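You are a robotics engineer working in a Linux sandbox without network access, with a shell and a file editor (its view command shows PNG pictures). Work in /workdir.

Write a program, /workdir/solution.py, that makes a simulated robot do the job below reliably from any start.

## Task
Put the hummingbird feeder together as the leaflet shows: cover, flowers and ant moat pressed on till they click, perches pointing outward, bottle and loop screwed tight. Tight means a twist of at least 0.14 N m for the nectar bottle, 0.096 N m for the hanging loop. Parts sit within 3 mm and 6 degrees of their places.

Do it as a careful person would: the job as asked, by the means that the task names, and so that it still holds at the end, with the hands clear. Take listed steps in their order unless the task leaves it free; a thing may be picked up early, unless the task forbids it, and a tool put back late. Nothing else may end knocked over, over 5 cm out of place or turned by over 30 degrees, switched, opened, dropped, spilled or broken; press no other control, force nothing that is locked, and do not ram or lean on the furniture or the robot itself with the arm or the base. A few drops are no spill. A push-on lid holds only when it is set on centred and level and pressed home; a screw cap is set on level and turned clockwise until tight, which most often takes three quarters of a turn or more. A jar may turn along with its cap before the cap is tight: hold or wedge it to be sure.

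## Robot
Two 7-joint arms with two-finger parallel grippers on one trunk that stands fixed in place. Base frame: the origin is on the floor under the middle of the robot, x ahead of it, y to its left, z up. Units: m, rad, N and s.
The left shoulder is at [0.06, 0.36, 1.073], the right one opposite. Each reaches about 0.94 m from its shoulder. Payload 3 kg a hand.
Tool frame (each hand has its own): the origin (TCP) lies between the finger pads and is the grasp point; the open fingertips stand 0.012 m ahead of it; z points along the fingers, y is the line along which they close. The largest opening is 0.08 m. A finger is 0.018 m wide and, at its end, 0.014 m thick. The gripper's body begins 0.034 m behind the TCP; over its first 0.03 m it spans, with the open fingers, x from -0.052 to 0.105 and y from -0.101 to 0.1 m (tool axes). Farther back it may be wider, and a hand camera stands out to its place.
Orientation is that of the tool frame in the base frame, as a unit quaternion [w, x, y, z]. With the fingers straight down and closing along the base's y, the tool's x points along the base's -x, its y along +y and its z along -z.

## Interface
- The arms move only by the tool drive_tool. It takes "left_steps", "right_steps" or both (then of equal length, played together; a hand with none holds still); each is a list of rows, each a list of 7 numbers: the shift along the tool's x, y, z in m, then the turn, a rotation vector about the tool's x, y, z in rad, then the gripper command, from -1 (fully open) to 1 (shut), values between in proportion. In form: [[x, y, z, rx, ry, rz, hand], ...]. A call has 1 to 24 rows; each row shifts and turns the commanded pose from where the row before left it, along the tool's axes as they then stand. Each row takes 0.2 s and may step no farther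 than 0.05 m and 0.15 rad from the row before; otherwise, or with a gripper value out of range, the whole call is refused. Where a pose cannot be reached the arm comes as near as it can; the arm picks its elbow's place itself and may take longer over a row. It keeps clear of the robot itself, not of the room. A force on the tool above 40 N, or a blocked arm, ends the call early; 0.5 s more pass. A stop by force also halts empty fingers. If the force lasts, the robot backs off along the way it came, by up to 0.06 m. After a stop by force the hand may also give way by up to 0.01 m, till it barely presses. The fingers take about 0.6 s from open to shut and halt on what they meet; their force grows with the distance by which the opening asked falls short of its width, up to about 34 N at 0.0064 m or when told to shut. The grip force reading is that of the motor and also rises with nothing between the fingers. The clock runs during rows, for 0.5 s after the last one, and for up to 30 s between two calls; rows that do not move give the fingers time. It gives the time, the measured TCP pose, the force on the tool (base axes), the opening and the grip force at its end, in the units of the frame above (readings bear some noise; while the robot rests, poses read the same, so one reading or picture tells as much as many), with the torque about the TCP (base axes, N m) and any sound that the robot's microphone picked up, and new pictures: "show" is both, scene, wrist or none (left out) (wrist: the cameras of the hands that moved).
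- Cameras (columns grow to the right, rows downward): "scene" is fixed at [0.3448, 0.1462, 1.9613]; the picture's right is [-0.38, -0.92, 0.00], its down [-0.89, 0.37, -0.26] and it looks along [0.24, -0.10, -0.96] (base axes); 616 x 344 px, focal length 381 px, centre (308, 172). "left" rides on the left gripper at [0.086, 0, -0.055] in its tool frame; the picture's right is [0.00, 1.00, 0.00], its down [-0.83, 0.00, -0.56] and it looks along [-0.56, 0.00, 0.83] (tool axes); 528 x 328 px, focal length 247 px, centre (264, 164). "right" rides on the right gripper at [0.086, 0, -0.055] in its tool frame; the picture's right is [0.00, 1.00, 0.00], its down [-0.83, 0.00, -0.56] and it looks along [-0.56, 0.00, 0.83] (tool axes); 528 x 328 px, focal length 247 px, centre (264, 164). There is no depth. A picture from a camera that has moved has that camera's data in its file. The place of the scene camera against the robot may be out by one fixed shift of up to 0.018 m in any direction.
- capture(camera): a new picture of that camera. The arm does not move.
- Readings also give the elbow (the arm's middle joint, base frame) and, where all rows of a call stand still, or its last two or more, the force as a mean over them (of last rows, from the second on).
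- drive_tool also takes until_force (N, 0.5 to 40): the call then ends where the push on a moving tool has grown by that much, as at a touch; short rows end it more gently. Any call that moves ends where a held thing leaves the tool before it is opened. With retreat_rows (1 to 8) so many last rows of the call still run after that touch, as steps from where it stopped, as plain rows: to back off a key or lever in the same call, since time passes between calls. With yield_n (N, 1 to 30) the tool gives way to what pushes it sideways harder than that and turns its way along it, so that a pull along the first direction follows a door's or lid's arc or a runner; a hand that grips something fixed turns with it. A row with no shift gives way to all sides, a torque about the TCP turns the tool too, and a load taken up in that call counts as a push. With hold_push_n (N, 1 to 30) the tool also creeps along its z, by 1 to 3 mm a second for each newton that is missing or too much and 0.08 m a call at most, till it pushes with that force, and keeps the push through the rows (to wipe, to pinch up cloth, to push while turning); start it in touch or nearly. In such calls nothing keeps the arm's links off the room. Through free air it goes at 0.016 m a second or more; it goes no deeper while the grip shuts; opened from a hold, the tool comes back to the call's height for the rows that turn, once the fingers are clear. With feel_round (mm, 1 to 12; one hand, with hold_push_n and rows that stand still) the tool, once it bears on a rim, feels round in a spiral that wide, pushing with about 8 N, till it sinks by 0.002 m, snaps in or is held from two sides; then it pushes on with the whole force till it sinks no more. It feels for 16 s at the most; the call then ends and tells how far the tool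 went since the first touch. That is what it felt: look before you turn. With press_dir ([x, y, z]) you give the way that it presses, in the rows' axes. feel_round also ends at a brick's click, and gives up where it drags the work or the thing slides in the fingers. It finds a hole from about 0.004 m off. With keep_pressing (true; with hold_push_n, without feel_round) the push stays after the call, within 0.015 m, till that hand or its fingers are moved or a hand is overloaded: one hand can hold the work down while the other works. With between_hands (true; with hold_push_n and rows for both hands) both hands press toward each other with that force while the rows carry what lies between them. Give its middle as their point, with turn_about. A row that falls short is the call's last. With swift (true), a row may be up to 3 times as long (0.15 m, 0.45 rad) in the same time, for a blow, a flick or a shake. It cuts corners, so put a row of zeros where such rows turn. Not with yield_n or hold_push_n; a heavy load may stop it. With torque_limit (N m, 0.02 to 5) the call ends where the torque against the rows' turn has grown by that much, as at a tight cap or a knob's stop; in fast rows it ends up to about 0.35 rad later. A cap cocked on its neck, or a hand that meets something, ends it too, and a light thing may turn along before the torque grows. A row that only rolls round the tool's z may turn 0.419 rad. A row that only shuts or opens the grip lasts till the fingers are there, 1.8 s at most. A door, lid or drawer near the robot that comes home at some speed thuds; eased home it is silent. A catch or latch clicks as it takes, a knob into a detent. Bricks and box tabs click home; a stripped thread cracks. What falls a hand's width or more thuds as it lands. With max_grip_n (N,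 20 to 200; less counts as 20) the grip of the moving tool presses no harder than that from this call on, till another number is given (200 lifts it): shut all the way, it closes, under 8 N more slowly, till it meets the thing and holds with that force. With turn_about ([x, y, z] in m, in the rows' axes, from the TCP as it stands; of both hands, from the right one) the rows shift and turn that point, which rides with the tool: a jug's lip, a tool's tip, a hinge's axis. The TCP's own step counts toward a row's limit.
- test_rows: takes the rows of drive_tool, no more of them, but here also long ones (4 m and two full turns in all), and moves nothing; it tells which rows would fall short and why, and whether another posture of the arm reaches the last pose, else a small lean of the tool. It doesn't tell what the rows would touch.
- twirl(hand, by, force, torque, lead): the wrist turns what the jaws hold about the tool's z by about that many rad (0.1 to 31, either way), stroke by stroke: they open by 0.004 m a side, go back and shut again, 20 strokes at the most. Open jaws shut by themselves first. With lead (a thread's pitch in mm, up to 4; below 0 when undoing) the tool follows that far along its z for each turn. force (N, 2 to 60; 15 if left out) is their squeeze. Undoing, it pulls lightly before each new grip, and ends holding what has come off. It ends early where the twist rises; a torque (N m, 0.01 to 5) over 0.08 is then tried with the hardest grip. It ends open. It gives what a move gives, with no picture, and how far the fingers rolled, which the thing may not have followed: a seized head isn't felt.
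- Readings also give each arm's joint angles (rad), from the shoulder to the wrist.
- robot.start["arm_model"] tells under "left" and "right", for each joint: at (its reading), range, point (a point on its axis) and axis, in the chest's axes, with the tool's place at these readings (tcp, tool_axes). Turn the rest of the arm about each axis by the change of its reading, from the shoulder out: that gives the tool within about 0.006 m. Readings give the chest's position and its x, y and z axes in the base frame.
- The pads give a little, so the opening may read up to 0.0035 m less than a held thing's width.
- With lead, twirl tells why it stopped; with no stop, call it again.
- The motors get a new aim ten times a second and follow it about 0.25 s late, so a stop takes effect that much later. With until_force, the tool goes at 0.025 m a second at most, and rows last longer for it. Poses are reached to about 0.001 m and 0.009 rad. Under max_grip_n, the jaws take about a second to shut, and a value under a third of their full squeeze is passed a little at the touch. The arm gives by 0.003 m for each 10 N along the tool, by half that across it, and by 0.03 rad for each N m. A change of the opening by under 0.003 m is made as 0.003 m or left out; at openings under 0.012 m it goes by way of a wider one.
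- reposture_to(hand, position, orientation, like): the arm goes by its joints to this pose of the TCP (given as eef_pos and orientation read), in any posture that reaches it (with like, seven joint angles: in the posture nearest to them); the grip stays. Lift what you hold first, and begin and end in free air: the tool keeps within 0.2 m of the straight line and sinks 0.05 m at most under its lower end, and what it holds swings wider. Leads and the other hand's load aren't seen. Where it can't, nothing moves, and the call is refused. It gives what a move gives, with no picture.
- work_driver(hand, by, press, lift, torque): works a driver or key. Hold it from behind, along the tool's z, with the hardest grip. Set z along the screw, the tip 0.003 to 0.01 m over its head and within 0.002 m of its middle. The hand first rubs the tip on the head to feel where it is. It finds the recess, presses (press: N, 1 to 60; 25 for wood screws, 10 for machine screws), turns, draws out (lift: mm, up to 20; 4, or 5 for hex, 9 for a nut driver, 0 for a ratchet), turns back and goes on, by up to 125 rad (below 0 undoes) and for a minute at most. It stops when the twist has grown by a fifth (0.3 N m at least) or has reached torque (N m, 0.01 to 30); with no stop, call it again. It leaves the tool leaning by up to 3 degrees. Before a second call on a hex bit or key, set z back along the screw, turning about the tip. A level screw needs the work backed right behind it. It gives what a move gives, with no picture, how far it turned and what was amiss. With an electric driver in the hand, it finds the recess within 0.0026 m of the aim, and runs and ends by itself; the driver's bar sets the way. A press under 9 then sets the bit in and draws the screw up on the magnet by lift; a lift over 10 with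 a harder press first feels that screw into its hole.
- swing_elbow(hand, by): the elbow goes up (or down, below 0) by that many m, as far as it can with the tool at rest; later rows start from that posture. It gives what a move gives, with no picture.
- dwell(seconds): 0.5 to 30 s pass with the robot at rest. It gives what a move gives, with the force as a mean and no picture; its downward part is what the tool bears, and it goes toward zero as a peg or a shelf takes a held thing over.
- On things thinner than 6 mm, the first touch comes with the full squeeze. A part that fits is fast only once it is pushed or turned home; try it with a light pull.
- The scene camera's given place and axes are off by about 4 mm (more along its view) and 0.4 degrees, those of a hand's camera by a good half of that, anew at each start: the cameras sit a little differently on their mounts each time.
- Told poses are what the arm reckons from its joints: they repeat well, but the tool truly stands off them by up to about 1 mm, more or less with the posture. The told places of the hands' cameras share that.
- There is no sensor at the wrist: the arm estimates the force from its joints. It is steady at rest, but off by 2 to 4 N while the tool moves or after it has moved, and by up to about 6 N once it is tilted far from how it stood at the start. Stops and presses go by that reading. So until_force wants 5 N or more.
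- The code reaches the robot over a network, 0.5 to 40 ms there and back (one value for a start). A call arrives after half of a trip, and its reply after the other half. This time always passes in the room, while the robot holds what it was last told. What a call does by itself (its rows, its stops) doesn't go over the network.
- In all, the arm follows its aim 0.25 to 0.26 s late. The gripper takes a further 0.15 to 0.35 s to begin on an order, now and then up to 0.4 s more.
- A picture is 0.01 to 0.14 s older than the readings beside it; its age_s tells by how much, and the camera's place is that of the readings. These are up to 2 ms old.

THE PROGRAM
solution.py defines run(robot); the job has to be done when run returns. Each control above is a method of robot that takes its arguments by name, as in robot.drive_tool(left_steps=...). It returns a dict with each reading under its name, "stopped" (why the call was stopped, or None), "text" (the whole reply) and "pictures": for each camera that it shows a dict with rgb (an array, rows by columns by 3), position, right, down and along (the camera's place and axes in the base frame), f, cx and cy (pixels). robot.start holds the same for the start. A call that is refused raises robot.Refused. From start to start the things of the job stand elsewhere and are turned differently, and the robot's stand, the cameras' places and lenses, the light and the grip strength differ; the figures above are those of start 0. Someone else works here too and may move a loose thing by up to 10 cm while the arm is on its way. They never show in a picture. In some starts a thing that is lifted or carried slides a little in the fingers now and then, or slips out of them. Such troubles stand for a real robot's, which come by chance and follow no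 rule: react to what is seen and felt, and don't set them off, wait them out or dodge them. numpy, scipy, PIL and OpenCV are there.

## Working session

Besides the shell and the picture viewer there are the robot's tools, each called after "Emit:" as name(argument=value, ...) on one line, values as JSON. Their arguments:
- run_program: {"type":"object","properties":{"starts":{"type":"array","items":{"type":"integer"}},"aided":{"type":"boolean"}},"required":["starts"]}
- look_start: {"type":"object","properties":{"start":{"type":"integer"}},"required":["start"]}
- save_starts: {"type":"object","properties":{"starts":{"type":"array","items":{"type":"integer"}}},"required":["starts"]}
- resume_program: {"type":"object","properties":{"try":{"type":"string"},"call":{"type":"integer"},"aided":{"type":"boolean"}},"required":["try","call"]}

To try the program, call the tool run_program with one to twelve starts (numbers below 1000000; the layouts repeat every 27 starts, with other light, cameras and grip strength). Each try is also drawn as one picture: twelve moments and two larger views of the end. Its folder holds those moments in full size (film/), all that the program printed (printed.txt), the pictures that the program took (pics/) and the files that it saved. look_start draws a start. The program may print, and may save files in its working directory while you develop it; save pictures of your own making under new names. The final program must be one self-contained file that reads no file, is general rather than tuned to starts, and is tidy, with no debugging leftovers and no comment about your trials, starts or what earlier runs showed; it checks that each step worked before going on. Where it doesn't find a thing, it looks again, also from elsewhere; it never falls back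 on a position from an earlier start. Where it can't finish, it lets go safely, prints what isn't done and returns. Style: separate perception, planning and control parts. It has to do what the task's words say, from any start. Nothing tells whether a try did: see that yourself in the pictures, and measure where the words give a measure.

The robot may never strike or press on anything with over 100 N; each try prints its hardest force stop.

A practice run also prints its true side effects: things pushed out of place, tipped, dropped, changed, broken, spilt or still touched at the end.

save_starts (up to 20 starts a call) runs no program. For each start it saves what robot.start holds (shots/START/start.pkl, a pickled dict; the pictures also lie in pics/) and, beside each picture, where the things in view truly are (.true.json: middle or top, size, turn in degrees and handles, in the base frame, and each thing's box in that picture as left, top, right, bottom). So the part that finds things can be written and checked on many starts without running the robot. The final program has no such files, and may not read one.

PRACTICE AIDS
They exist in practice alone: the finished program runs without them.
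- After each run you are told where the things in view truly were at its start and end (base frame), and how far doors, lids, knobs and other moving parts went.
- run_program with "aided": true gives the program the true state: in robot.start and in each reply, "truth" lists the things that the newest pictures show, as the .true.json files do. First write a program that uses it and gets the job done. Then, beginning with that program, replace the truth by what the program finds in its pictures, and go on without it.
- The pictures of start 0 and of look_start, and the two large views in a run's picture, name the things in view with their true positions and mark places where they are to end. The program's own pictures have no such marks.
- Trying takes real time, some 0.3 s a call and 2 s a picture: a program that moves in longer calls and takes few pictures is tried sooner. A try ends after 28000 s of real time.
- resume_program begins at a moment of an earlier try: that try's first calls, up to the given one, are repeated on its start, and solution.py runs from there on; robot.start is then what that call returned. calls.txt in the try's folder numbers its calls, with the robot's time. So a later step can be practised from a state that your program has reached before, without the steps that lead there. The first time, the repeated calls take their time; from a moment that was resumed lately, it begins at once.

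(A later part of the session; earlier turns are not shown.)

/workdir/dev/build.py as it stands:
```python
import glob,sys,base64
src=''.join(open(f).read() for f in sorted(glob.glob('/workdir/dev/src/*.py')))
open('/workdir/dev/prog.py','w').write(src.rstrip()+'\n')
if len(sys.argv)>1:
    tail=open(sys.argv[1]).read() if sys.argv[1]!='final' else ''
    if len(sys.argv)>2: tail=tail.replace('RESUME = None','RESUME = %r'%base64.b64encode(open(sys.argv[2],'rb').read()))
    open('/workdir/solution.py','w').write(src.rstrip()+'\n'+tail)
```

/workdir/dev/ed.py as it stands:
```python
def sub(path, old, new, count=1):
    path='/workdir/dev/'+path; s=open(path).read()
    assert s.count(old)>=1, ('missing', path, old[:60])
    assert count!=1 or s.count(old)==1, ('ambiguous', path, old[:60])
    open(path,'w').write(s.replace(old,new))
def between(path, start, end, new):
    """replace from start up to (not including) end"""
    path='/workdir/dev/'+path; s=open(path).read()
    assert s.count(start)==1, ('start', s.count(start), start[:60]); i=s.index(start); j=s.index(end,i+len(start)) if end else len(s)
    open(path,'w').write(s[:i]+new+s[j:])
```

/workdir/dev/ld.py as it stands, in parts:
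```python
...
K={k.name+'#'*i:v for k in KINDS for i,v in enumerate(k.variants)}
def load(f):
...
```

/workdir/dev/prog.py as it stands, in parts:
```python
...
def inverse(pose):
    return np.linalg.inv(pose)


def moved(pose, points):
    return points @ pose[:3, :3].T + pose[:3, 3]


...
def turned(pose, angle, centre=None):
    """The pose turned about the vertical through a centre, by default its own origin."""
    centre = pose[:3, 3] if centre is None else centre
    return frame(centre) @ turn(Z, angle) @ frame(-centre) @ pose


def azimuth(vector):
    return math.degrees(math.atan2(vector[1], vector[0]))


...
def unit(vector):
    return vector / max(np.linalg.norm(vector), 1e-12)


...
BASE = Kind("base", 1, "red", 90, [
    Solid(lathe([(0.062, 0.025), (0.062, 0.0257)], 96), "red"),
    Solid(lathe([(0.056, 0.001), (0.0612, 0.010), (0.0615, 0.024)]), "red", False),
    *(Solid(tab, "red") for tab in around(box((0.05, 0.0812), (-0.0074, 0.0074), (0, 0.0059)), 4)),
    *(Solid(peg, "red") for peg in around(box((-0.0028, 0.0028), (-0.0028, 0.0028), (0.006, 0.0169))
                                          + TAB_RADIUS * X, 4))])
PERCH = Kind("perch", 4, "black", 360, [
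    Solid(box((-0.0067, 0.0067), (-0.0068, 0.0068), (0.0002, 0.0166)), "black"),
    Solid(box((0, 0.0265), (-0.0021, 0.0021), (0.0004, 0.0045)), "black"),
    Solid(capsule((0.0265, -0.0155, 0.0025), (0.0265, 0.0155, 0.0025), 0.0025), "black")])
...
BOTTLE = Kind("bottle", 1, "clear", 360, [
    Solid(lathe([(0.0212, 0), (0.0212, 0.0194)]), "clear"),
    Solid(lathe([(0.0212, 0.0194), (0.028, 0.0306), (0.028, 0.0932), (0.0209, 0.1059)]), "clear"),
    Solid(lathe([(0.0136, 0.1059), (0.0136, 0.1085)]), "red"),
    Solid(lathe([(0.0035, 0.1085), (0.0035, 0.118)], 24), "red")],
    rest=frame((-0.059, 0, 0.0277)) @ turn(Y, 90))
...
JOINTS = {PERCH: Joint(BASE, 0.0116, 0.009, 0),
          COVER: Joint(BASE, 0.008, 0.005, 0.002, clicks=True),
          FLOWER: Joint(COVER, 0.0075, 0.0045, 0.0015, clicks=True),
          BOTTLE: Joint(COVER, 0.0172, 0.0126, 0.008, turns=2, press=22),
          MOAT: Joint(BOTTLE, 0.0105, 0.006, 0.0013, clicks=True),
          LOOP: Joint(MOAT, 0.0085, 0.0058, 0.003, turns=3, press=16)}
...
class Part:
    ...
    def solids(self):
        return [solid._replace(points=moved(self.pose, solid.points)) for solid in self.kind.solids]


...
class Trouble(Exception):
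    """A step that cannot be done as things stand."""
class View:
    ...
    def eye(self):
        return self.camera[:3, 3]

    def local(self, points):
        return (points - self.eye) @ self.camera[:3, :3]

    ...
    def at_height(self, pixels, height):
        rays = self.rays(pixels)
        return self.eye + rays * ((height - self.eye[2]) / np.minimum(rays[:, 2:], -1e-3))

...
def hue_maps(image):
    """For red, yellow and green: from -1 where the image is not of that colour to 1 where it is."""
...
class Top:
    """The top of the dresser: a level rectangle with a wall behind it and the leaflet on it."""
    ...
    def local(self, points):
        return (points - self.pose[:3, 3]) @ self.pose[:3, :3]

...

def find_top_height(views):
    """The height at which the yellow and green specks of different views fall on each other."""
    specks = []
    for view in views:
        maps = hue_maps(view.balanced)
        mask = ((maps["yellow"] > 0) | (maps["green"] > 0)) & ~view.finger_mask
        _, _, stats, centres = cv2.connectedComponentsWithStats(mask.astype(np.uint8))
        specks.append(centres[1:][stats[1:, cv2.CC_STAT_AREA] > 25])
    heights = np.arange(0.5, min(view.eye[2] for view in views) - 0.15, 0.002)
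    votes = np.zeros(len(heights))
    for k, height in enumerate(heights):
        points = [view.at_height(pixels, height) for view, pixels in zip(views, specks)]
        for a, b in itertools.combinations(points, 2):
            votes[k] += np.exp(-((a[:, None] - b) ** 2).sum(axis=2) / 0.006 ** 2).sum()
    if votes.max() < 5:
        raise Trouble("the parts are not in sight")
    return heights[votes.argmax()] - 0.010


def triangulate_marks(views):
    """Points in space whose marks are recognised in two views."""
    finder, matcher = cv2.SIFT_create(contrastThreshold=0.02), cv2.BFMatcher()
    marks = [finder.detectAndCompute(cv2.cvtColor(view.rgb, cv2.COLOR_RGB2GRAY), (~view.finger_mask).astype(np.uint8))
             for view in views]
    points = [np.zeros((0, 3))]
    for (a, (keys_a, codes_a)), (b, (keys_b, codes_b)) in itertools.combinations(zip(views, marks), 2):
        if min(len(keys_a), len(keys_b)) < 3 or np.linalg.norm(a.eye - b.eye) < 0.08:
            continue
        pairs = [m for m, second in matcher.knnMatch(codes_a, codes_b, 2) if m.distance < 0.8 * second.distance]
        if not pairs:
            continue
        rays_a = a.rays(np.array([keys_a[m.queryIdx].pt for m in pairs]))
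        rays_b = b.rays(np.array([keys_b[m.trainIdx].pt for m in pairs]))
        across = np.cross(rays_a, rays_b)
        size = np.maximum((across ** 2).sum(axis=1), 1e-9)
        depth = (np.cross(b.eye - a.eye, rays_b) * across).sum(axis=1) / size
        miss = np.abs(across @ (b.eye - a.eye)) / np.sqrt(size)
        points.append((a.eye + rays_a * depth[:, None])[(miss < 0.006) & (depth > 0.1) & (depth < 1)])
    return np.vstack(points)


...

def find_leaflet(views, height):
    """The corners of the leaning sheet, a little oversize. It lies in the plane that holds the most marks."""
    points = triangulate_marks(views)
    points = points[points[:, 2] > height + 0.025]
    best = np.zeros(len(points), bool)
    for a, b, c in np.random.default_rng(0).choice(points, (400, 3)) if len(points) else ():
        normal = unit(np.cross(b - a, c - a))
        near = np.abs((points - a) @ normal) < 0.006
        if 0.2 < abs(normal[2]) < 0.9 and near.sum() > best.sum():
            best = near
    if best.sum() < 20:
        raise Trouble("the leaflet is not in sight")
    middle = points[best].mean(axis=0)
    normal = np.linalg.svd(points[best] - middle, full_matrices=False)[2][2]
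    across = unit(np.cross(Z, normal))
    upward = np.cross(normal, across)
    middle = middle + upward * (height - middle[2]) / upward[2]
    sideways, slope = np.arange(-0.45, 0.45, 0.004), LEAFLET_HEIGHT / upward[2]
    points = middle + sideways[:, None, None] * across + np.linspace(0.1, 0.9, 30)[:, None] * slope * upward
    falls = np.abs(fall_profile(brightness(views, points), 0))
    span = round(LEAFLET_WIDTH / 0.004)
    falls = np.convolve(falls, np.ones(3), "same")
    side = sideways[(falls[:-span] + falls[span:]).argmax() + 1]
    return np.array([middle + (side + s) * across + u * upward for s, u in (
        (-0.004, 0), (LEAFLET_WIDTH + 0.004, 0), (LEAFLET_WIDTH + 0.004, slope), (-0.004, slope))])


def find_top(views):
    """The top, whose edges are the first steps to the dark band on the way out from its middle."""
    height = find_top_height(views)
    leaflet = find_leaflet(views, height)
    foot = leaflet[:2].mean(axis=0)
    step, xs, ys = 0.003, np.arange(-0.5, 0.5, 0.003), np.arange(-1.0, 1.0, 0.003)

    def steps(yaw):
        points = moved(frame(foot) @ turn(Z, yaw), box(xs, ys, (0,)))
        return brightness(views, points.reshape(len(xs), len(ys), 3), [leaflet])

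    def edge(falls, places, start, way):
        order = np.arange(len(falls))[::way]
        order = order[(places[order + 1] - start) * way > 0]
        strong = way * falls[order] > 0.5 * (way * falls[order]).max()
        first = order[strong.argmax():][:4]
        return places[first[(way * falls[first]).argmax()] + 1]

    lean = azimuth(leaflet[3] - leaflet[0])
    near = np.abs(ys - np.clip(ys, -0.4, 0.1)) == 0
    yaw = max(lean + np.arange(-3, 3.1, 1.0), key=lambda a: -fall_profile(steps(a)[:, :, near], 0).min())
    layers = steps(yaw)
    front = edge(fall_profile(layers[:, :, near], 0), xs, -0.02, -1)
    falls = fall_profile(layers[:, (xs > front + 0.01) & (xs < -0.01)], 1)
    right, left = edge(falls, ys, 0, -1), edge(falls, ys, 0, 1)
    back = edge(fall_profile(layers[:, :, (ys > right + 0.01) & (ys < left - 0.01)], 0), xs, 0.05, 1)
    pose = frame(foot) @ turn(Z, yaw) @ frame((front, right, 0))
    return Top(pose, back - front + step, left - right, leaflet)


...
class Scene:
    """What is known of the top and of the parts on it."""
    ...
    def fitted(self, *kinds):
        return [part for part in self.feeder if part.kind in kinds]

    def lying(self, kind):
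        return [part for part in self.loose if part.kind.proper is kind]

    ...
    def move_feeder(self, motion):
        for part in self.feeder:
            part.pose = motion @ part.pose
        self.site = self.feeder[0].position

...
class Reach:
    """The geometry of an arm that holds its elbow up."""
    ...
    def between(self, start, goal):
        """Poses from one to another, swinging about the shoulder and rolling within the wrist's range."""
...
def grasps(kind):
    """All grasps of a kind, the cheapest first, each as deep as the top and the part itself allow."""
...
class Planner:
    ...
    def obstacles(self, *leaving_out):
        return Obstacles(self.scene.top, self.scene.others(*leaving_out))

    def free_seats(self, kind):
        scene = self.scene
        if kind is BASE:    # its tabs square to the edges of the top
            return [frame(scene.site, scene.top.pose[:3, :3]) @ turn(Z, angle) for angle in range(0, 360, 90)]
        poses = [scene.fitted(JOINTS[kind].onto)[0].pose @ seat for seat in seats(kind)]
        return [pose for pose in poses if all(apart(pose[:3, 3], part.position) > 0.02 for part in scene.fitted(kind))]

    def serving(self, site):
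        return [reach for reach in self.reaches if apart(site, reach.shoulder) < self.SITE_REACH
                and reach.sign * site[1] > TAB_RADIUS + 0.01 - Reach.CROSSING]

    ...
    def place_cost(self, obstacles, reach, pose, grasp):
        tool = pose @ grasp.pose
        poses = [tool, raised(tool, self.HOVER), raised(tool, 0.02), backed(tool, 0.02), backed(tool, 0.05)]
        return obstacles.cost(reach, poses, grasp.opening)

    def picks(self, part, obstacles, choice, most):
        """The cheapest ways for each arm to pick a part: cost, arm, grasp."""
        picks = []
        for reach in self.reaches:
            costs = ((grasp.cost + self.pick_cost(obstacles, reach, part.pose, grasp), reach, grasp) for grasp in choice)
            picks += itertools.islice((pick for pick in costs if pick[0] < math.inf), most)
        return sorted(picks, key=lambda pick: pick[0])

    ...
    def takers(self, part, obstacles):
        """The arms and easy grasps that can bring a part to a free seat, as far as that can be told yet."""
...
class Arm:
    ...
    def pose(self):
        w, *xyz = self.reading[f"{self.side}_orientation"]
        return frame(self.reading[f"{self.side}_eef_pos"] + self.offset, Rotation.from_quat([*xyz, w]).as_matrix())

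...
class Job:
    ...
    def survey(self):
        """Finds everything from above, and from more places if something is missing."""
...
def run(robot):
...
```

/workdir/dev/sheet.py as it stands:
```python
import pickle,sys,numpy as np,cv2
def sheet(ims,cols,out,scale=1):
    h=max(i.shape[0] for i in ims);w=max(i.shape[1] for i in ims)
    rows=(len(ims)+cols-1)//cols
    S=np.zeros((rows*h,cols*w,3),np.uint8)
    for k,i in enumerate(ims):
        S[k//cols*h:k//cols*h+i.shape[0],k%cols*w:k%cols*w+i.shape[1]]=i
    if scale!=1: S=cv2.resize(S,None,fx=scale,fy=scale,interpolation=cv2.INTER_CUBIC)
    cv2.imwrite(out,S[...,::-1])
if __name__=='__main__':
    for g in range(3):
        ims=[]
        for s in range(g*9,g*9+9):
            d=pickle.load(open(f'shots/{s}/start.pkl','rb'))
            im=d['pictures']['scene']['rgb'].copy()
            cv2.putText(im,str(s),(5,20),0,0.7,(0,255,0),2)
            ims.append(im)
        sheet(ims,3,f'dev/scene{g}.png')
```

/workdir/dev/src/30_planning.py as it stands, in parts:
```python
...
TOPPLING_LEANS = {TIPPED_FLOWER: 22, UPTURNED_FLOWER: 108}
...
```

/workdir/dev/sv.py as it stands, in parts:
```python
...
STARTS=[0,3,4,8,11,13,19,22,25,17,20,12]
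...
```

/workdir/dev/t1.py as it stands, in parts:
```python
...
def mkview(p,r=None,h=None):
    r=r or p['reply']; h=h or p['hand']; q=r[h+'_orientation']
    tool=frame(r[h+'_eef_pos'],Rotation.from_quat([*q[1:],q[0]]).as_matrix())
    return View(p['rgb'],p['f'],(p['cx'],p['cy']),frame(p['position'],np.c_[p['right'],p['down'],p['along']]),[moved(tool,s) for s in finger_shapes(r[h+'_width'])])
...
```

View /workdir/dev/a.png

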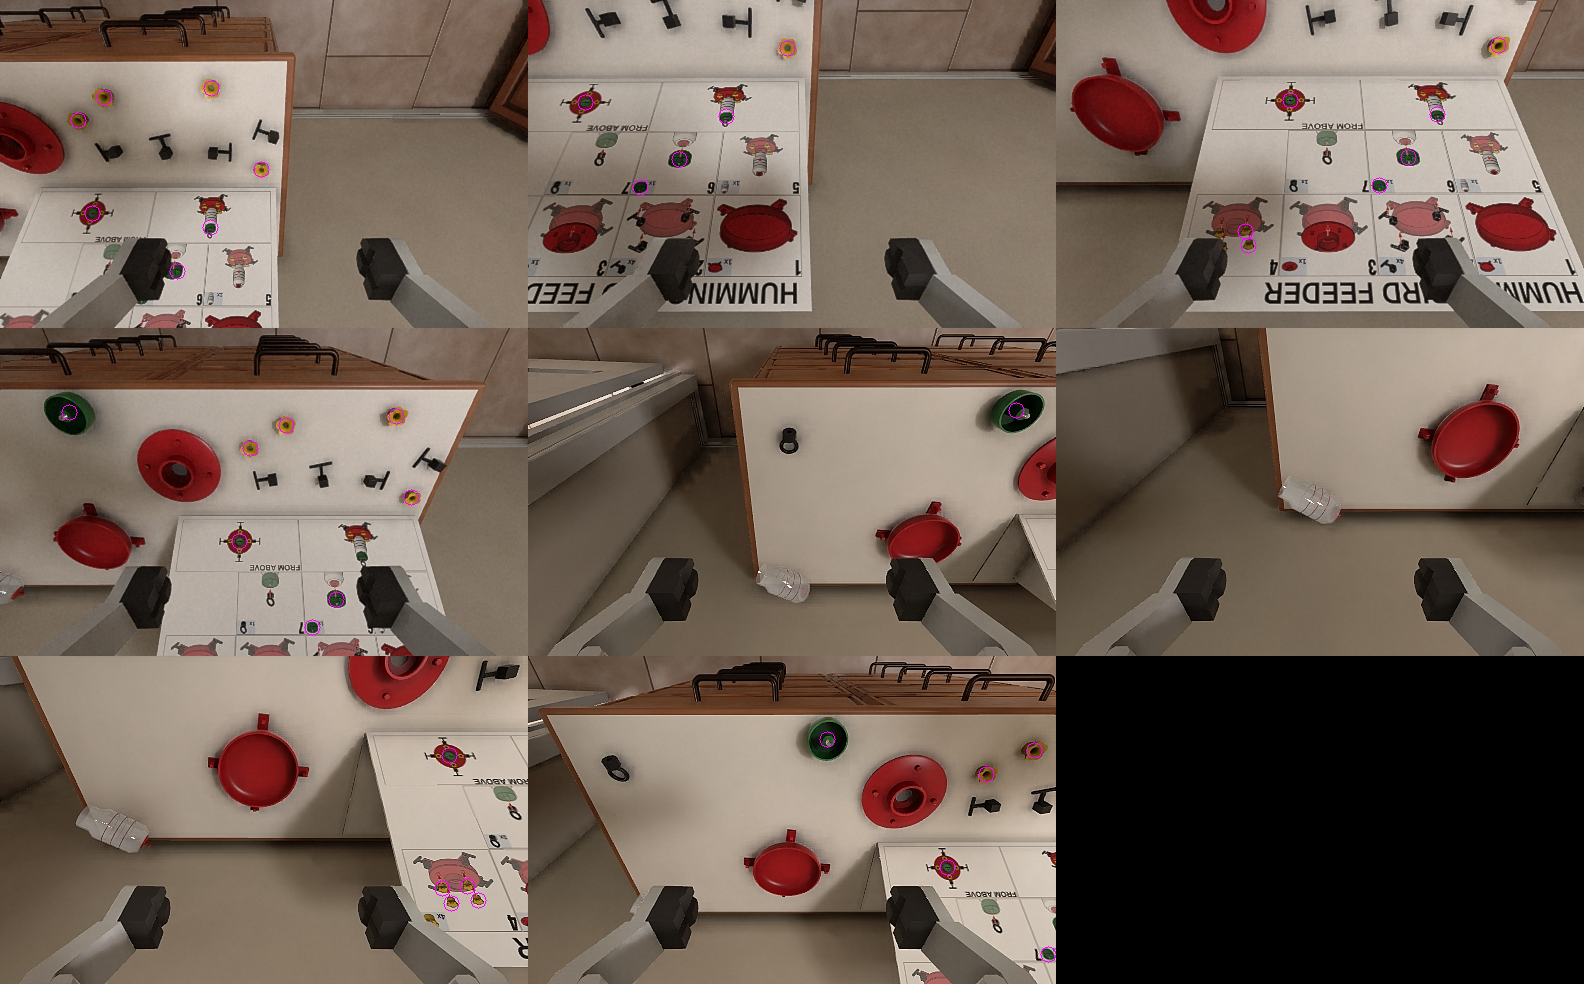

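```bash
cd /workdir/dev; cat > e1.py <<'EOF'
from ed import *
p='src/20_perception.py'
between(p,'def find_top_height(views):','def triangulate_marks',"")
between(p,'def find_leaflet(views, height):','    across = unit(np.cross(Z, normal))','''def find_sheet_plane(views):
    """A point and the normal of the leaning plane that holds the most marks: that of the leaflet."""
    points = triangulate_marks(views)
    best = np.zeros(len(points), bool)
    for a, b, c in np.random.default_rng(0).choice(points, (1500, 3)) if len(points) else ():
        normal = unit(np.cross(b - a, c - a))
        near = np.abs((points - a) @ normal) < 0.006
        if 0.3 < abs(normal[2]) < 0.9 and near.sum() > best.sum():
            best = near
    if best.sum() < 20:
        raise Trouble("the leaflet is not in sight")
    middle = points[best].mean(axis=0)
    return middle, np.linalg.svd(points[best] - middle, full_matrices=False)[2][2]


def find_top_height(views, middle, normal):
    """The height at which the yellow and green specks of different views fall on each other, off the leaflet's plane."""
    specks = []
    for view in views:
        maps = hue_maps(view.balanced)
        mask = ((maps["yellow"] > 0) | (maps["green"] > 0)) & ~view.finger_mask
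        _, _, stats, centres = cv2.connectedComponentsWithStats(mask.astype(np.uint8))
        specks.append(centres[1:][stats[1:, cv2.CC_STAT_AREA] > 25])
    heights = np.arange(0.5, min(view.eye[2] for view in views) - 0.15, 0.002)
    votes = np.zeros(len(heights))
    for k, height in enumerate(heights):
        points = [view.at_height(pixels, height) for view, pixels in zip(views, specks)]
        points = [some[np.abs((some - middle) @ normal) > 0.015] for some in points]
        for a, b in itertools.combinations(points, 2):
            votes[k] += np.exp(-((a[:, None] - b) ** 2).sum(axis=2) / 0.006 ** 2).sum()
    if votes.max() < 4:
        raise Trouble("the parts are not in sight")
    return heights[votes.argmax()] - 0.010


def find_leaflet(views, height, middle, normal):
    """The corners of the leaning sheet in its plane, a little oversize."""
''')
sub(p,'''    height = find_top_height(views)
    leaflet = find_leaflet(views, height)
''','''    plane = find_sheet_plane(views)
    height = find_top_height(views, *plane)
    leaflet = find_leaflet(views, height, *plane)
''')
EOF
python e1.py; python build.py
cat > c2.py <<'EOF'
from ld import *
import prog
from t1 import survey, mkview, STARTS
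def first_views():
    for d in sorted(glob.glob('/workdir/runs/0[23]*')):
        fs=sorted(glob.glob(d+'/d001*_stock.pkl'))
        if fs and ('030' in d or '026' in d or len(sys.argv)>1):
            o,t=load(fs[0]); views=[v for v in o if isinstance(v,View)]
            for v in views: v.white=np.median(v.rgb[::4, ::4].reshape(-1, 3), axis=0); v.__dict__.pop('balanced',None)
            yield d.split('/')[-1],views,o[0].top
    for s in STARTS:
        P,T=survey(s); yield s,[mkview(p) for p in P],None
if __name__=='__main__':
  for name,views,old in first_views():
    t0=time.time(); middle,normal=find_sheet_plane(views)
    specks=[]
    for view in views:
        maps = hue_maps(view.balanced)
        mask = ((maps["yellow"] > 0) | (maps["green"] > 0)) & ~view.finger_mask
        _, _, stats, centres = cv2.connectedComponentsWithStats(mask.astype(np.uint8))
        specks.append(centres[1:][stats[1:, cv2.CC_STAT_AREA] > 25])
    heights = np.arange(0.5, min(view.eye[2] for view in views) - 0.15, 0.002); votes=np.zeros(len(heights))
    for k, height in enumerate(heights):
        points = [view.at_height(pixels, height) for view, pixels in zip(views, specks)]
        points = [some[np.abs((some - middle) @ normal) > 0.015] for some in points]
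        for a, b in itertools.combinations(points, 2):
            votes[k] += np.exp(-((a[:, None] - b) ** 2).sum(axis=2) / 0.006 ** 2).sum()
    h=heights[votes.argmax()]; top=find_top(views)
    print(name,'h %.3f votes %.1f second %.1f'%(h-0.01,votes.max(),votes[np.abs(heights-h)>0.016].max()),'nz %.2f'%normal[2],'size',top.size.round(3),'yaw %.1f'%azimuth(top.pose[:3,0]),'dleaf',None if old is None else (np.abs(old.leaflet-top.leaflet).max()*1e3).round(),'%.1fs'%(time.time()-t0),flush=True)
EOF
OMP_NUM_THREADS=1 python c2.py
```

```text
026_start1 h 0.886 votes 29.5 second 2.8 nz 0.49 size [0.42  0.903] yaw -0.4 dleaf 1.0 2.4s
026_start2 h 0.884 votes 39.9 second 4.1 nz 0.49 size [0.417 0.894] yaw -0.0 dleaf 5.0 2.5s
026_start3 h 0.884 votes 51.5 second 4.1 nz -0.49 size [0.423 0.903] yaw -0.2 dleaf 429.0 2.5s
026_start4 h 0.888 votes 50.2 second 2.6 nz 0.50 size [0.423 0.909] yaw 0.2 dleaf 2.0 2.4s
030_start1 h 0.884 votes 28.9 second 3.1 nz 0.50 size [0.42  0.903] yaw -0.3 dleaf 428.0 2.5s
030_start11 h 0.886 votes 33.0 second 1.7 nz 0.49 size [0.42 0.9 ] yaw 0.1 dleaf 431.0 2.6s
030_start12 h 0.886 votes 17.7 second 3.6 nz 0.49 size [0.42  0.909] yaw -0.3 dleaf 2.0 2.4s
030_start13 h 0.882 votes 47.2 second 4.8 nz 0.51 size [0.426 0.912] yaw 0.2 dleaf 430.0 2.6s
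030_start3 h 0.884 votes 50.4 second 4.1 nz 0.48 size [0.42  0.906] yaw 0.0 dleaf 2.0 2.5s
030_start4 h 0.888 votes 50.6 second 2.7 nz 0.50 size [0.42  0.909] yaw 0.0 dleaf 2.0 2.4s
030_start6 h 0.884 votes 20.1 second 2.6 nz 0.50 size [0.42  0.906] yaw 0.5 dleaf 4.0 2.3s
030_start7 h 0.886 votes 15.9 second 2.0 nz 0.50 size [0.42 0.9 ] yaw -0.4 dleaf 1.0 2.4s
030_start8 h 0.886 votes 12.4 second 1.9 nz 0.50 size [0.42  0.897] yaw -0.5 dleaf 34.0 2.3s
030_start9 h 0.888 votes 25.6 second 1.4 nz 0.50 size [0.417 0.897] yaw -0.2 dleaf 428.0 2.6s
0 h 0.886 votes 41.7 second 2.7 nz -0.49 size [0.423 0.906] yaw -0.1 dleaf None 2.6s
3 h 0.884 votes 49.1 second 5.3 nz 0.49 size [0.423 0.906] yaw -0.0 dleaf None 2.4s
4 h 0.888 votes 51.1 second 3.0 nz -0.50 size [0.42  0.906] yaw 0.4 dleaf None 2.3s
8 h 0.886 votes 12.1 second 1.0 nz 0.50 size [0.417 0.9  ] yaw -0.6 dleaf None 2.4s
11 h 0.886 votes 30.6 second 1.6 nz -0.49 size [0.417 0.9  ] yaw 0.4 dleaf None 2.6s
13 h 0.882 votes 43.0 second 4.2 nz 0.50 size [0.426 0.912] yaw -0.2 dleaf None 2.5s
19 h 0.884 votes 24.1 second 1.8 nz 0.50 size [0.414 0.9  ] yaw 0.1 dleaf None 2.4s
22 h 0.884 votes 23.7 second 1.7 nz 0.51 size [0.42 0.9 ] yaw -0.5 dleaf None 2.4s
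25 h 0.886 votes 39.5 second 2.7 nz -0.50 size [0.414 0.903] yaw 0.3 dleaf None 2.4s
17 h 0.886 votes 38.7 second 5.9 nz -0.50 size [0.417 0.897] yaw 0.5 dleaf None 2.4s
20 h 0.888 votes 52.9 second 7.9 nz -0.50 size [0.411 0.894] yaw -0.2 dleaf None 2.4s
12 h 0.886 votes 17.7 second 3.3 nz -0.50 size [0.42  0.909] yaw 0.1 dleaf None 2.5s
```

```bash
cd /workdir/dev; cat t6.py; grep -n "MOVE\|!\|stock" ../runs/030_start4/log.txt | cut -c1-200 | head -50
```

```text
import sys,time,pickle,json,glob; sys.path.insert(0,'/workdir/dev')
from t1 import *
import os; QUICK=os.environ.get('Q')
def layout(s):
    st=pickle.load(open(f'/workdir/shots/{s}/start.pkl','rb')); T={}
    for f in glob.glob(f'/workdir/shots/{s}/pics/*.true.json'):
        for t in json.load(open(f))['things']: T[(t['name'],tuple(t['centre']))]=t
    T=list(T.values()); L=[t['centre'] for t in T if 'leaflet' in t['name']]
    L=np.array(L[0] if L else {3:(0.87,0.06,0),5:(0.92,0.16,0),17:(0.92,0.06,0)}[s])*(1,1,0)+0.885*Z
    leaf=L+np.array([(-0.097,-0.214,0),(-0.097,0.214,0),(0.1,0.214,0.27),(0.1,-0.214,0.27)])
    sc=Scene(Top(frame(L+(-0.307,-0.683 if s not in(17,22) else -0.66,0)),0.42,0.905,leaf))
    for t in T:
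        a=truth_foot(t)
        if a: sc.loose.append(Part(a[0],frame((*a[1][:2],0.885))@turn(Z,a[2])@a[0].rest))
    return st,sc
def simulate(s,sc,st,verbose=False):
    R=[Reach(st,h) for h in ('left','right')]; pl=Planner(sc,R); t0=time.time(); pl.works_out=(lambda site:True) if QUICK else pl.works_out; sc.site=pl.choose_site(); log=[]
    at={r:r.station(0.36,-0.05,0.09) for r in R}; worst=0
    for kind in KINDS:
        while sc.lying(kind):
            t=time.time()
            try: m=pl.next_move(kind)
            except Trouble as e: log.append('FAIL '+str(e)); print(s,sc.site[:2].round(2),' '.join(log)); return False
            worst=max(worst,time.time()-t)
            log.append('%s%s%s%.1f'%(m.reach.side[0].upper(),m.part.kind.name[:3],'>' if m.seated else '~',m.cost))
            g=m.part.pose@m.grasp.pose; boxes=gripper_boxes(m.grasp.opening); pts=moved(inverse(m.grasp.pose),m.part.kind.points)
            try:
                pl.obstacles().route(m.reach,at[m.reach],backed(g,0.075),boxes)
                pl.obstacles(m.part).route(m.reach,raised(g,0.02),raised(m.goal@m.grasp.pose,0.055),np.r_[boxes,[np.c_[pts.min(0),pts.max(0)]]])
            except Trouble as e: log.append('NOROUTE')
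            at[m.reach]=backed(m.goal@m.grasp.pose,0.05); m.part.pose=m.goal
            if m.seated: sc.loose.remove(m.part); sc.feeder.append(m.part)
            if len(log)>35: print(s,'LOOPING',log); return False
    print(s,sc.site[:2].round(2),[r.side[0] for r in pl.serving(sc.site)],' '.join(log),'| %.0fs %.1f'%(time.time()-t0,worst),flush=True); return True
if __name__=='__main__':
    for s in map(int,sys.argv[1:]): st,sc=layout(s); simulate(s,sc,st)
1:[17]  stock top 0.888 bas[ 0.95 -0.18] per[0.76 0.23] per[0.65 0.44] per[0.74 0.36] per[0.76 0.42] cov[0.71 0.07] flo[0.64 0.2 ] flo[0.7  0.19] flo[0.67 0.27] flo[0.65 0.32] bot[ 0.83 -0.37] moa[ 0.
2:[17] MOVE right cover lay cost 0.6 [0.711 0.07 ] -> [ 0.703 -0.273] pitch 0 t93
5:[27] MOVE right cover lay cost 0.4 [0.711 0.073] -> [ 0.703 -0.273] pitch 10 t128
8:[45] MOVE right base seat cost 1.3 [ 0.949 -0.184] -> [0.701 0.017] pitch 38 t161
12:[64] MOVE left perch seat cost 0.9 [0.654 0.436] -> [0.628 0.016] pitch 0 t192
15:[80] MOVE left perch seat cost 0.9 [0.654 0.436] -> [0.625 0.012] pitch 0 t221
27:[104] MOVE left perch seat cost 1.0 [0.744 0.357] -> [ 0.706 -0.057] pitch 0 t275
35:[125] MOVE left perch seat cost 2.1 [0.763 0.233] -> [0.778 0.02 ] pitch 10 t322
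43:[146] MOVE left perch lay cost 1.0 [0.767 0.423] -> [0.729 0.403] pitch 0 t365
46:[164] MOVE left perch seat cost 0.6 [0.739 0.409] -> [0.702 0.09 ] pitch 0 t392
54:[185] MOVE right cover seat cost 0.0 [ 0.703 -0.273] -> [0.705 0.016] pitch 0 t435
64:[207] MOVE left flower seat cost 0.7 [0.645 0.195] -> [ 0.708 -0.029] pitch 0 t484
73:[227] MOVE left flower seat cost 0.7 [0.703 0.186] -> [0.702 0.063] pitch 0 t524
83:[249] MOVE left flower seat cost 0.9 [0.672 0.274] -> [0.66  0.012] pitch 10 t566
93:[271] MOVE left flower seat cost 1.0 [0.658 0.321] -> [0.754 0.018] pitch 10 t606
102:[292]   ! advance no arm can get the bottle to its place 
103:[312]  stock top 0.888 bot[ 0.84 -0.37] moa[ 0.71 -0.13] loo[ 0.8  -0.12] 
104:[312]   ! advance no arm can get the bottle to its place 
105:[331]  stock top 0.888 bot[ 0.84 -0.37] moa[ 0.71 -0.13] loo[ 0.8  -0.12] 
106:[331]   ! advance no arm can get the bottle to its place 
107:[350]  stock top 0.888 bot[ 0.83 -0.37] moa[ 0.71 -0.13] loo[ 0.8  -0.12] 
108:[350]   ! advance no arm can get the bottle to its place 
109:[369]  stock top 0.888 bot[ 0.83 -0.37] moa[ 0.71 -0.13] loo[ 0.8  -0.12] 
110:[369]   ! advance no arm can get the bottle to its place 
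112:[388]  stock top 0.888 bot[ 0.83 -0.37] moa[ 0.71 -0.13] loo[ 0.8  -0.12] 
113:[388]   ! advance no arm can get the bottle to its place 
117:[407]  stock top 0.888 bot[ 0.83 -0.37] moa[ 0.71 -0.13] loo[ 0.8  -0.12] 
118:[407]   ! advance no arm can get the bottle to its place 
124:[426]  stock top 0.888 bot[ 0.83 -0.37] moa[ 0.71 -0.13] loo[ 0.8  -0.12] 
125:[426]   ! advance no arm can get the bottle to its place 
135:[445]  stock top 0.888 bot[ 0.83 -0.37] moa[ 0.71 -0.13] loo[ 0.8  -0.12] 
136:[445]   ! advance no arm can get the bottle to its place 
148:[464]  stock top 0.888 bot[ 0.83 -0.37] moa[ 0.71 -0.13] loo[ 0.8  -0.12] 
149:[464]   ! advance no arm can get the bottle to its place 
161:[483]  stock top 0.888 bot[ 0.83 -0.37] moa[ 0.71 -0.13] loo[ 0.8  -0.12] 
162:[483]   ! advance no arm can get the bottle to its place 
174:[502]  stock top 0.888 bot[ 0.83 -0.37] moa[ 0.71 -0.13] loo[ 0.8  -0.12] 
175:[502]   ! advance no arm can get the bottle to its place 
187:[521]  stock top 0.888 bot[ 0.83 -0.37] moa[ 0.71 -0.13] loo[ 0.8  -0.12] 
188:[521]   ! advance no arm can get the bottle to its place 
200:[540]  stock top 0.888 bot[ 0.83 -0.37] moa[ 0.71 -0.13] loo[ 0.8  -0.12] 
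201:[540]   ! advance no arm can get the bottle to its place 
213:[559]  stock top 0.888 bot[ 0.83 -0.37] moa[ 0.71 -0.13] loo[ 0.8  -0.12] 
214:[559]   ! advance no arm can get the bottle to its place 
```

```bash
cd /workdir/dev; cat > st.py <<'EOF'
from ld import *
def state(run,n):
    d=pickle.load(open(f'/workdir/runs/{run}/s{n:04d}.pkl','rb')); s=Scene(Top(*d['top']))
    s.loose,s.feeder,s.site=[Part(K[n],p) for n,p in d['loose']],[Part(K[n],p) for n,p in d['feeder']],d['site']
    num=int(run.split('start')[1]); st=pickle.load(open(f'/workdir/shots/{num%27}/start.pkl','rb'))
    return s,Planner(s,[Reach(st,h) for h in ('left','right')])
def draw(s,extra=(),name='a.png',scale=1300):
    top=s.top; W,H=int((top.size[1]+0.2)*scale),int((top.size[0]+0.2)*scale); im=np.full((H,W,3),255,np.uint8)
    px=lambda p:np.c_[(top.size[1]+0.1-top.local(p)[:,1])*scale,(top.size[0]+0.1-top.local(p)[:,0])*scale].astype(np.int32)
    cv2.polylines(im,[px(moved(top.pose,np.array([[0,0,0],[top.size[0],0,0],[*top.size,0],[0,top.size[1],0]])))],True,(0,0,0))
    cv2.polylines(im,[px(top.leaflet)],True,(120,120,120))
    col={'red':(220,0,0),'black':(0,0,0),'yellow':(220,180,0),'green':(0,150,0),'clear':(100,160,255),'metal':(90,90,90)}
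    for p in s.feeder+s.loose+list(extra):
        for so in p.solids(): cv2.polylines(im,[cv2.convexHull(px(so.points))],True,col[so.colour])
    if s.site is not None: cv2.circle(im,tuple(px(s.site[None])[0].tolist()),int(0.112*scale),(200,200,200))
    cv2.imwrite('/workdir/dev/'+name,im[...,::-1]); return im
EOF
cat > d1.py <<'EOF'
from st import *
s,pl=state('030_start4',292); draw(s); b=s.lying(BOTTLE)[0]; ob=pl.obstacles(b)
print([r.shoulder for r in pl.reaches],[r.side for r in pl.serving(s.site)])
print('picks fit',[(round(c,1),r.side) for c,r,g in pl.picks(b,ob,[g for g in grasps(BOTTLE) if g.fits],14)])
print('picks',[(round(c,1),r.side) for c,r,g in pl.picks(b,ob,grasps(BOTTLE),6)])
print('takers',[(r.side,round(g.cost,1)) for r,g in pl.takers(b,ob)])
for g in grasps(BOTTLE):
    if g.fits:
        print(round(g.cost,2),g.pose[:3,3].round(3),g.pose[:3,2].round(2),[sum(pl.place_cost(ob,r,goal,g)<math.inf for goal in pl.free_seats(BOTTLE)) for r in pl.reaches])
EOF
python d1.py
```

```text
[array([0.0599, 0.3601, 1.0729]), array([ 0.0599, -0.3599,  1.0729])] ['left']
picks fit []
picks [(0.3, 'right'), (0.3, 'right'), (0.3, 'right'), (0.4, 'right'), (0.5, 'right'), (0.5, 'right')]
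takers [('left', 0.0), ('left', 0.2), ('left', 0.3)]
0.0 [ 0.002 -0.     0.082] [ 0.94 -0.   -0.34] [np.int64(10), np.int64(9)]
0.21 [ 0.002 -0.     0.082] [ 0.89 -0.   -0.45] [np.int64(9), np.int64(8)]
0.3 [ 0.002 -0.     0.083] [ 0.98 -0.   -0.17] [np.int64(8), np.int64(8)]
0.75 [-0.001 -0.     0.083] [ 0.91  0.24 -0.34] [np.int64(10), np.int64(9)]
0.75 [-0.001  0.     0.083] [ 0.91 -0.24 -0.34] [np.int64(10), np.int64(9)]
0.96 [-0.002 -0.     0.084] [ 0.86  0.23 -0.45] [np.int64(10), np.int64(8)]
0.96 [-0.002  0.     0.084] [ 0.86 -0.23 -0.45] [np.int64(10), np.int64(8)]
1.05 [-0.    -0.     0.083] [ 0.95  0.25 -0.17] [np.int64(8), np.int64(8)]
1.05 [-0.     0.     0.083] [ 0.95 -0.25 -0.17] [np.int64(8), np.int64(8)]
```

View /workdir/dev/a.png

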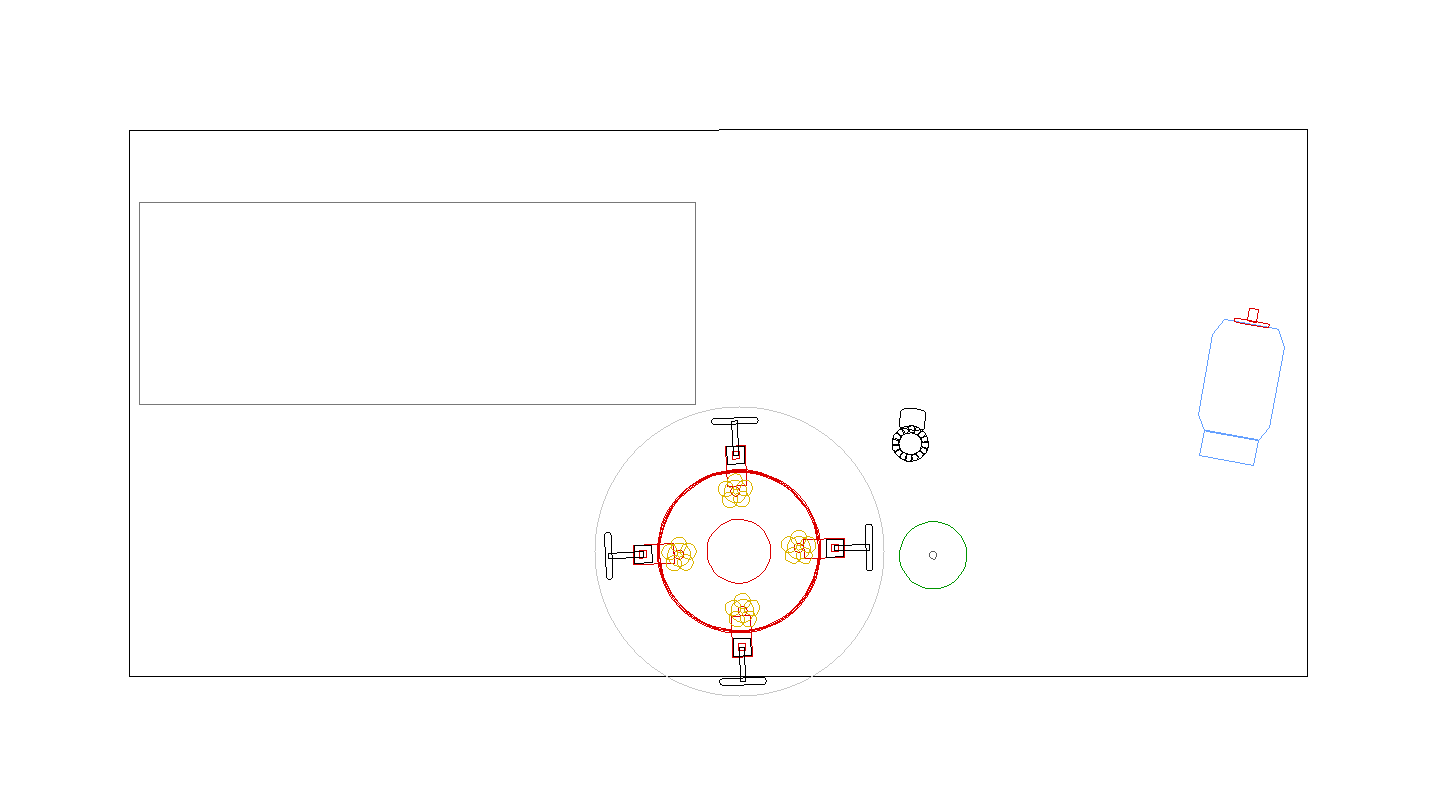

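```bash
cd /workdir/dev; cat > e2.py <<'EOF'
from ed import *
p='src/30_planning.py'
between(p,'        reaches = self.serving(self.scene.site) or self.reaches\n        if part.kind in TOPPLING','    def relocation','''        if part.kind in TOPPLING_LEANS:
            return [(reach, grasp) for grasp in grasps(part.kind) for reach in self.reaches
                    if (part.kind.rest @ grasp.pose)[2, 0] > 0.7 and grasp.cost < 2]
        easy = [grasp for grasp in grasps(part.kind) if grasp.fits and grasp.cost < 0.7]
        if part.kind is BASE or not self.scene.fitted(JOINTS[part.kind].onto):
            return [(reach, grasp) for grasp in easy for reach in self.serving(self.scene.site) or self.reaches][:24]
        goals = self.free_seats(part.kind)
        return list(itertools.islice(((reach, grasp) for grasp in easy for reach in self.reaches if any(
            self.place_cost(obstacles, reach, goal, grasp) < math.inf for goal in goals)), 24))

''')
EOF
python e2.py; python build.py
cat > y1.py <<'EOF'
import sys,glob,pickle,numpy as np
w=lambda a,p:(a+p/2)%p-p/2
for run in sys.argv[1:]:
  for d in sorted(glob.glob(f'/workdir/runs/{run}*')):
    print(d); last=None; base=None
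    for f in sorted(glob.glob(d+'/d*_*.pkl')):
        T=pickle.load(open(f,'rb'))[1]; B=[t for t in T if 'base' in t['name']]
        if not B: continue
        b=B[0]; out={}
        for t in T:
            if 'perch' in t['name'] and abs(t['centre'][2]-0.899)<0.003:
                v=np.subtract(t['centre'],b['centre']); k=round((np.degrees(np.arctan2(v[1],v[0])))/90)%4
                out[k]=int(w(t['yaw']-b['yaw'],90))
        if out and (last is None or any(abs(out[k]-last.get(k,99))>1 for k in out)):
            print('  ',f.split('/')[-1][1:-4],'base',b['yaw'],out); last={**(last or {}),**out}
EOF
python y1.py 030
```

```text
/workdir/runs/030_start1
/workdir/runs/030_start11
   0107_feeder base 4.0 {3: 0}
   0146_feeder base 4.0 {3: 0, 2: 0}
   0167_feeder base 4.0 {3: 0, 1: 0, 2: 0}
   0188_feeder base 4.0 {3: 0, 1: 1, 2: 1, 0: 0}
   0411_feeder base 5.0 {3: -1, 1: -1, 2: 1, 0: -1}
   0542_feeder base -11.0 {3: 2, 1: 0, 2: 0, 0: 2}
   0565_feeder base -12.0 {3: 1, 1: 0, 2: -4, 0: 1}
   0578_feeder base -12.0 {3: 1, 1: 0, 2: -2, 0: 1}
/workdir/runs/030_start12
   0091_feeder base 176.0 {3: 0}
   0132_feeder base 177.0 {3: 0, 2: -1}
   0172_feeder base 177.0 {3: 0, 1: 0, 2: -1}
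   0212_feeder base 177.0 {0: 0, 3: 0, 1: 0, 2: -1}
   0257_feeder base 177.0 {0: 2, 3: 0, 1: 1, 2: 0}
   0350_feeder base 178.0 {0: 0, 3: 1, 1: 1, 2: 2}
   0550_feeder base 158.0 {0: -5, 3: 0, 1: -2, 2: 1}
/workdir/runs/030_start13
   0074_feeder base 180.0 {3: 1}
   0094_feeder base 180.0 {2: 0, 3: 1}
   0118_feeder base 180.0 {2: 0, 3: 1, 1: 0}
   0162_feeder base 180.0 {2: 0, 3: 1, 0: 0, 1: 0}
   0324_feeder base -178.0 {2: 1, 3: -1, 0: -1, 1: 0}
   0376_feeder base 170.0 {2: 1, 3: 1, 0: 0, 1: 0}
/workdir/runs/030_start3
   0170_feeder base 180.0 {2: -1}
   0191_feeder base -180.0 {2: -1, 1: 0}
   0232_feeder base 180.0 {2: -1, 1: 0, 3: 0}
   0275_feeder base 180.0 {2: -1, 1: 0, 0: 0, 3: 0}
   0494_feeder base 163.0 {2: 1, 1: 1, 0: 1, 3: 1}
   0714_feeder base 134.0 {2: 6, 0: -3, 3: -1}
   0727_feeder base 134.0 {1: 5, 0: -2, 3: 6}
   0732_feeder base 134.0 {1: 5, 0: -2, 3: -1, 2: 6}
   0753_feeder base 134.0 {1: 1, 0: -1, 3: -1, 2: 5}
   0766_feeder base 134.0 {1: -1, 0: 1, 3: -1, 2: 5}
   0792_feeder base 124.0 {1: 1, 0: 2, 3: 0, 2: 6}
/workdir/runs/030_start4
   0104_feeder base -178.0 {2: -1}
   0125_feeder base -178.0 {3: 0, 2: 0}
   0146_feeder base -178.0 {0: 1, 3: -1, 2: -1}
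   0185_feeder base -178.0 {0: 0, 1: 0, 3: -1, 2: -1}
/workdir/runs/030_start6
   0108_feeder base -94.0 {2: 1}
   0131_feeder base -92.0 {2: 0, 0: 0}
   0171_feeder base -92.0 {2: 0, 0: -1, 1: 1}
   0213_feeder base -92.0 {3: -1, 2: 0, 0: -1, 1: 1}
   0234_feeder base -92.0 {3: 0, 2: 5, 0: -1, 1: 0}
   0278_feeder base -92.0 {3: -2, 2: 4, 0: 0, 1: 1}
   0333_held base -95.0 {3: -1, 2: 0, 0: 2, 1: 0}
   0378_feeder base -95.0 {3: -1, 2: -3, 0: 5, 1: 0}
   0424_feeder base -87.0 {3: -1, 2: -4, 0: 3, 1: 0}
   0468_feeder base -93.0 {3: 0, 2: -3, 0: 5, 1: 1}
   0477_feeder base -135.0 {3: 1, 1: -2, 0: 1}
   0500_stock base -135.0 {2: -2, 0: 5, 1: 1}
   0510_feeder base -149.0 {2: 1, 1: -2, 3: 5, 0: 0}
   0512_feeder base -163.0 {2: 2, 1: -1, 3: 5, 0: -5}
   0546_feeder base -177.0 {2: 2, 1: -1, 3: 6, 0: 8}
   0579_feeder base 169.0 {2: 3, 1: 0, 3: 6, 0: -5}
   0761_feeder base 155.0 {2: 4, 1: 0, 3: 6, 0: -3}
   0851_feeder base 145.0 {2: 2, 1: 1, 3: 4, 0: -3}
/workdir/runs/030_start7
   0142_feeder base 85.0 {1: 2}
   0163_feeder base 85.0 {1: 1, 2: 0}
   0202_feeder base 85.0 {3: 0, 1: 2, 2: 0}
   0247_feeder base 85.0 {3: 0, 0: 0, 1: 2, 2: 0}
   0440_feeder base 84.0 {3: -1, 0: 1, 1: 1, 2: 2}
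   0599_feeder base 69.0 {3: 0, 0: 0, 1: 1, 2: 4}
/workdir/runs/030_start8
/workdir/runs/030_start9
   0107_feeder base -3.0 {1: 0}
   0129_feeder base -3.0 {2: -1, 1: 0}
   0217_feeder base -3.0 {2: -1, 1: 0, 0: 0}
   0257_feeder base -3.0 {2: -1, 3: 0, 1: 0, 0: 0}
   0511_feeder base -16.0 {2: 1, 3: 0, 1: 0, 0: 0}
```

```bash
cd /workdir/dev; cat > y2.py <<'EOF'
from st import *
import os
for run in ('030_start11','030_start12','030_start13','030_start3','030_start6','030_start7','030_start9'):
    n=int(sorted(glob.glob(f'/workdir/runs/{run}/s*.pkl'))[-1][-8:-4]); s,pl=state(run,n)
    G=[g for g in grasps(PERCH) if abs(g.pose[0,1])<0.01 and abs(g.pose[2,1])<0.01]
    base=s.feeder[0].pose; a0=azimuth(base[:3,0]); out=''; outbar=''
    for a in range(0,90,15):
        s.move_feeder(turned(s.feeder[0].pose,a-azimuth(s.feeder[0].pose[:3,0]))@inverse(s.feeder[0].pose))
        for p in s.fitted(PERCH):
            ob=pl.obstacles(p); picks=pl.picks(p,ob,G,1)
            out+=' %d:%s'%(round(azimuth(p.pose[:3,0])/15)*15%360,''.join(r.side[0] for _,r,_ in picks) or '-')
    print(run,s.site[:2].round(2),' '.join(sorted(out.split(),key=lambda x:int(x.split(':')[0]))))
print(len(G),[(g.pose[:3,2].round(2),g.pose[:3,3].round(4)) for g in G][:4])
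EOF
python y2.py
```

```text
030_start11 [0.72 0.01] 0:- 15:- 30:- 45:- 60:- 75:l 90:l 105:l 120:lr 135:lr 150:lr 165:lr 180:lr 195:lr 210:lr 225:rl 240:rl 255:r 270:r 285:- 300:- 315:- 330:- 345:-
030_start12 [ 0.56 -0.1 ] 0:- 15:- 30:- 45:- 60:- 75:l 90:lr 105:lr 120:lr 135:lr 150:rl 165:rl 180:lr 195:lr 210:rl 225:rl 240:r 255:r 270:r 285:r 300:r 315:r 330:r 345:-
030_start13 [ 0.66 -0.55] 0:- 15:- 30:- 45:- 60:r 75:r 90:r 105:r 120:r 135:r 150:r 165:r 180:r 195:r 210:r 225:r 240:- 255:- 270:- 285:- 300:- 315:- 330:- 345:-
030_start3 [ 0.75 -0.36] 0:- 15:- 30:- 45:- 60:- 75:- 90:r 105:r 120:r 135:r 150:r 165:r 180:r 195:r 210:r 225:r 240:r 255:r 270:r 285:r 300:- 315:- 330:- 345:-
030_start6 [ 0.64 -0.07] 0:- 15:- 30:- 45:- 60:- 75:- 90:l 105:lr 120:lr 135:lr 150:lr 165:lr 180:rl 195:rl 210:rl 225:rl 240:r 255:r 270:r 285:r 300:r 315:- 330:- 345:-
030_start7 [ 0.6  -0.15] 0:- 15:- 30:- 45:l 60:l 75:lr 90:lr 105:lr 120:lr 135:rl 150:rl 165:rl 180:rl 195:rl 210:r 225:r 240:r 255:r 270:r 285:r 300:r 315:r 330:r 345:r
030_start9 [ 0.6  -0.06] 0:- 15:- 30:- 45:- 60:l 75:l 90:l 105:lr 120:lr 135:lr 150:rl 165:rl 180:lr 195:lr 210:lr 225:rl 240:r 255:r 270:r 285:r 300:r 315:- 330:- 345:r
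18 [(array([ 0., -0., -1.]), array([0.001 , 0.    , 0.0145])), (array([ 0.17, -0.  , -0.98]), array([0.0003, 0.    , 0.0159])), (array([-0.17, -0.  , -0.98]), array([0.0017, 0.    , 0.0159])), (array([ 0.,  0., -1.]), array([ 0.001 , -0.    ,  0.0145]))]
```

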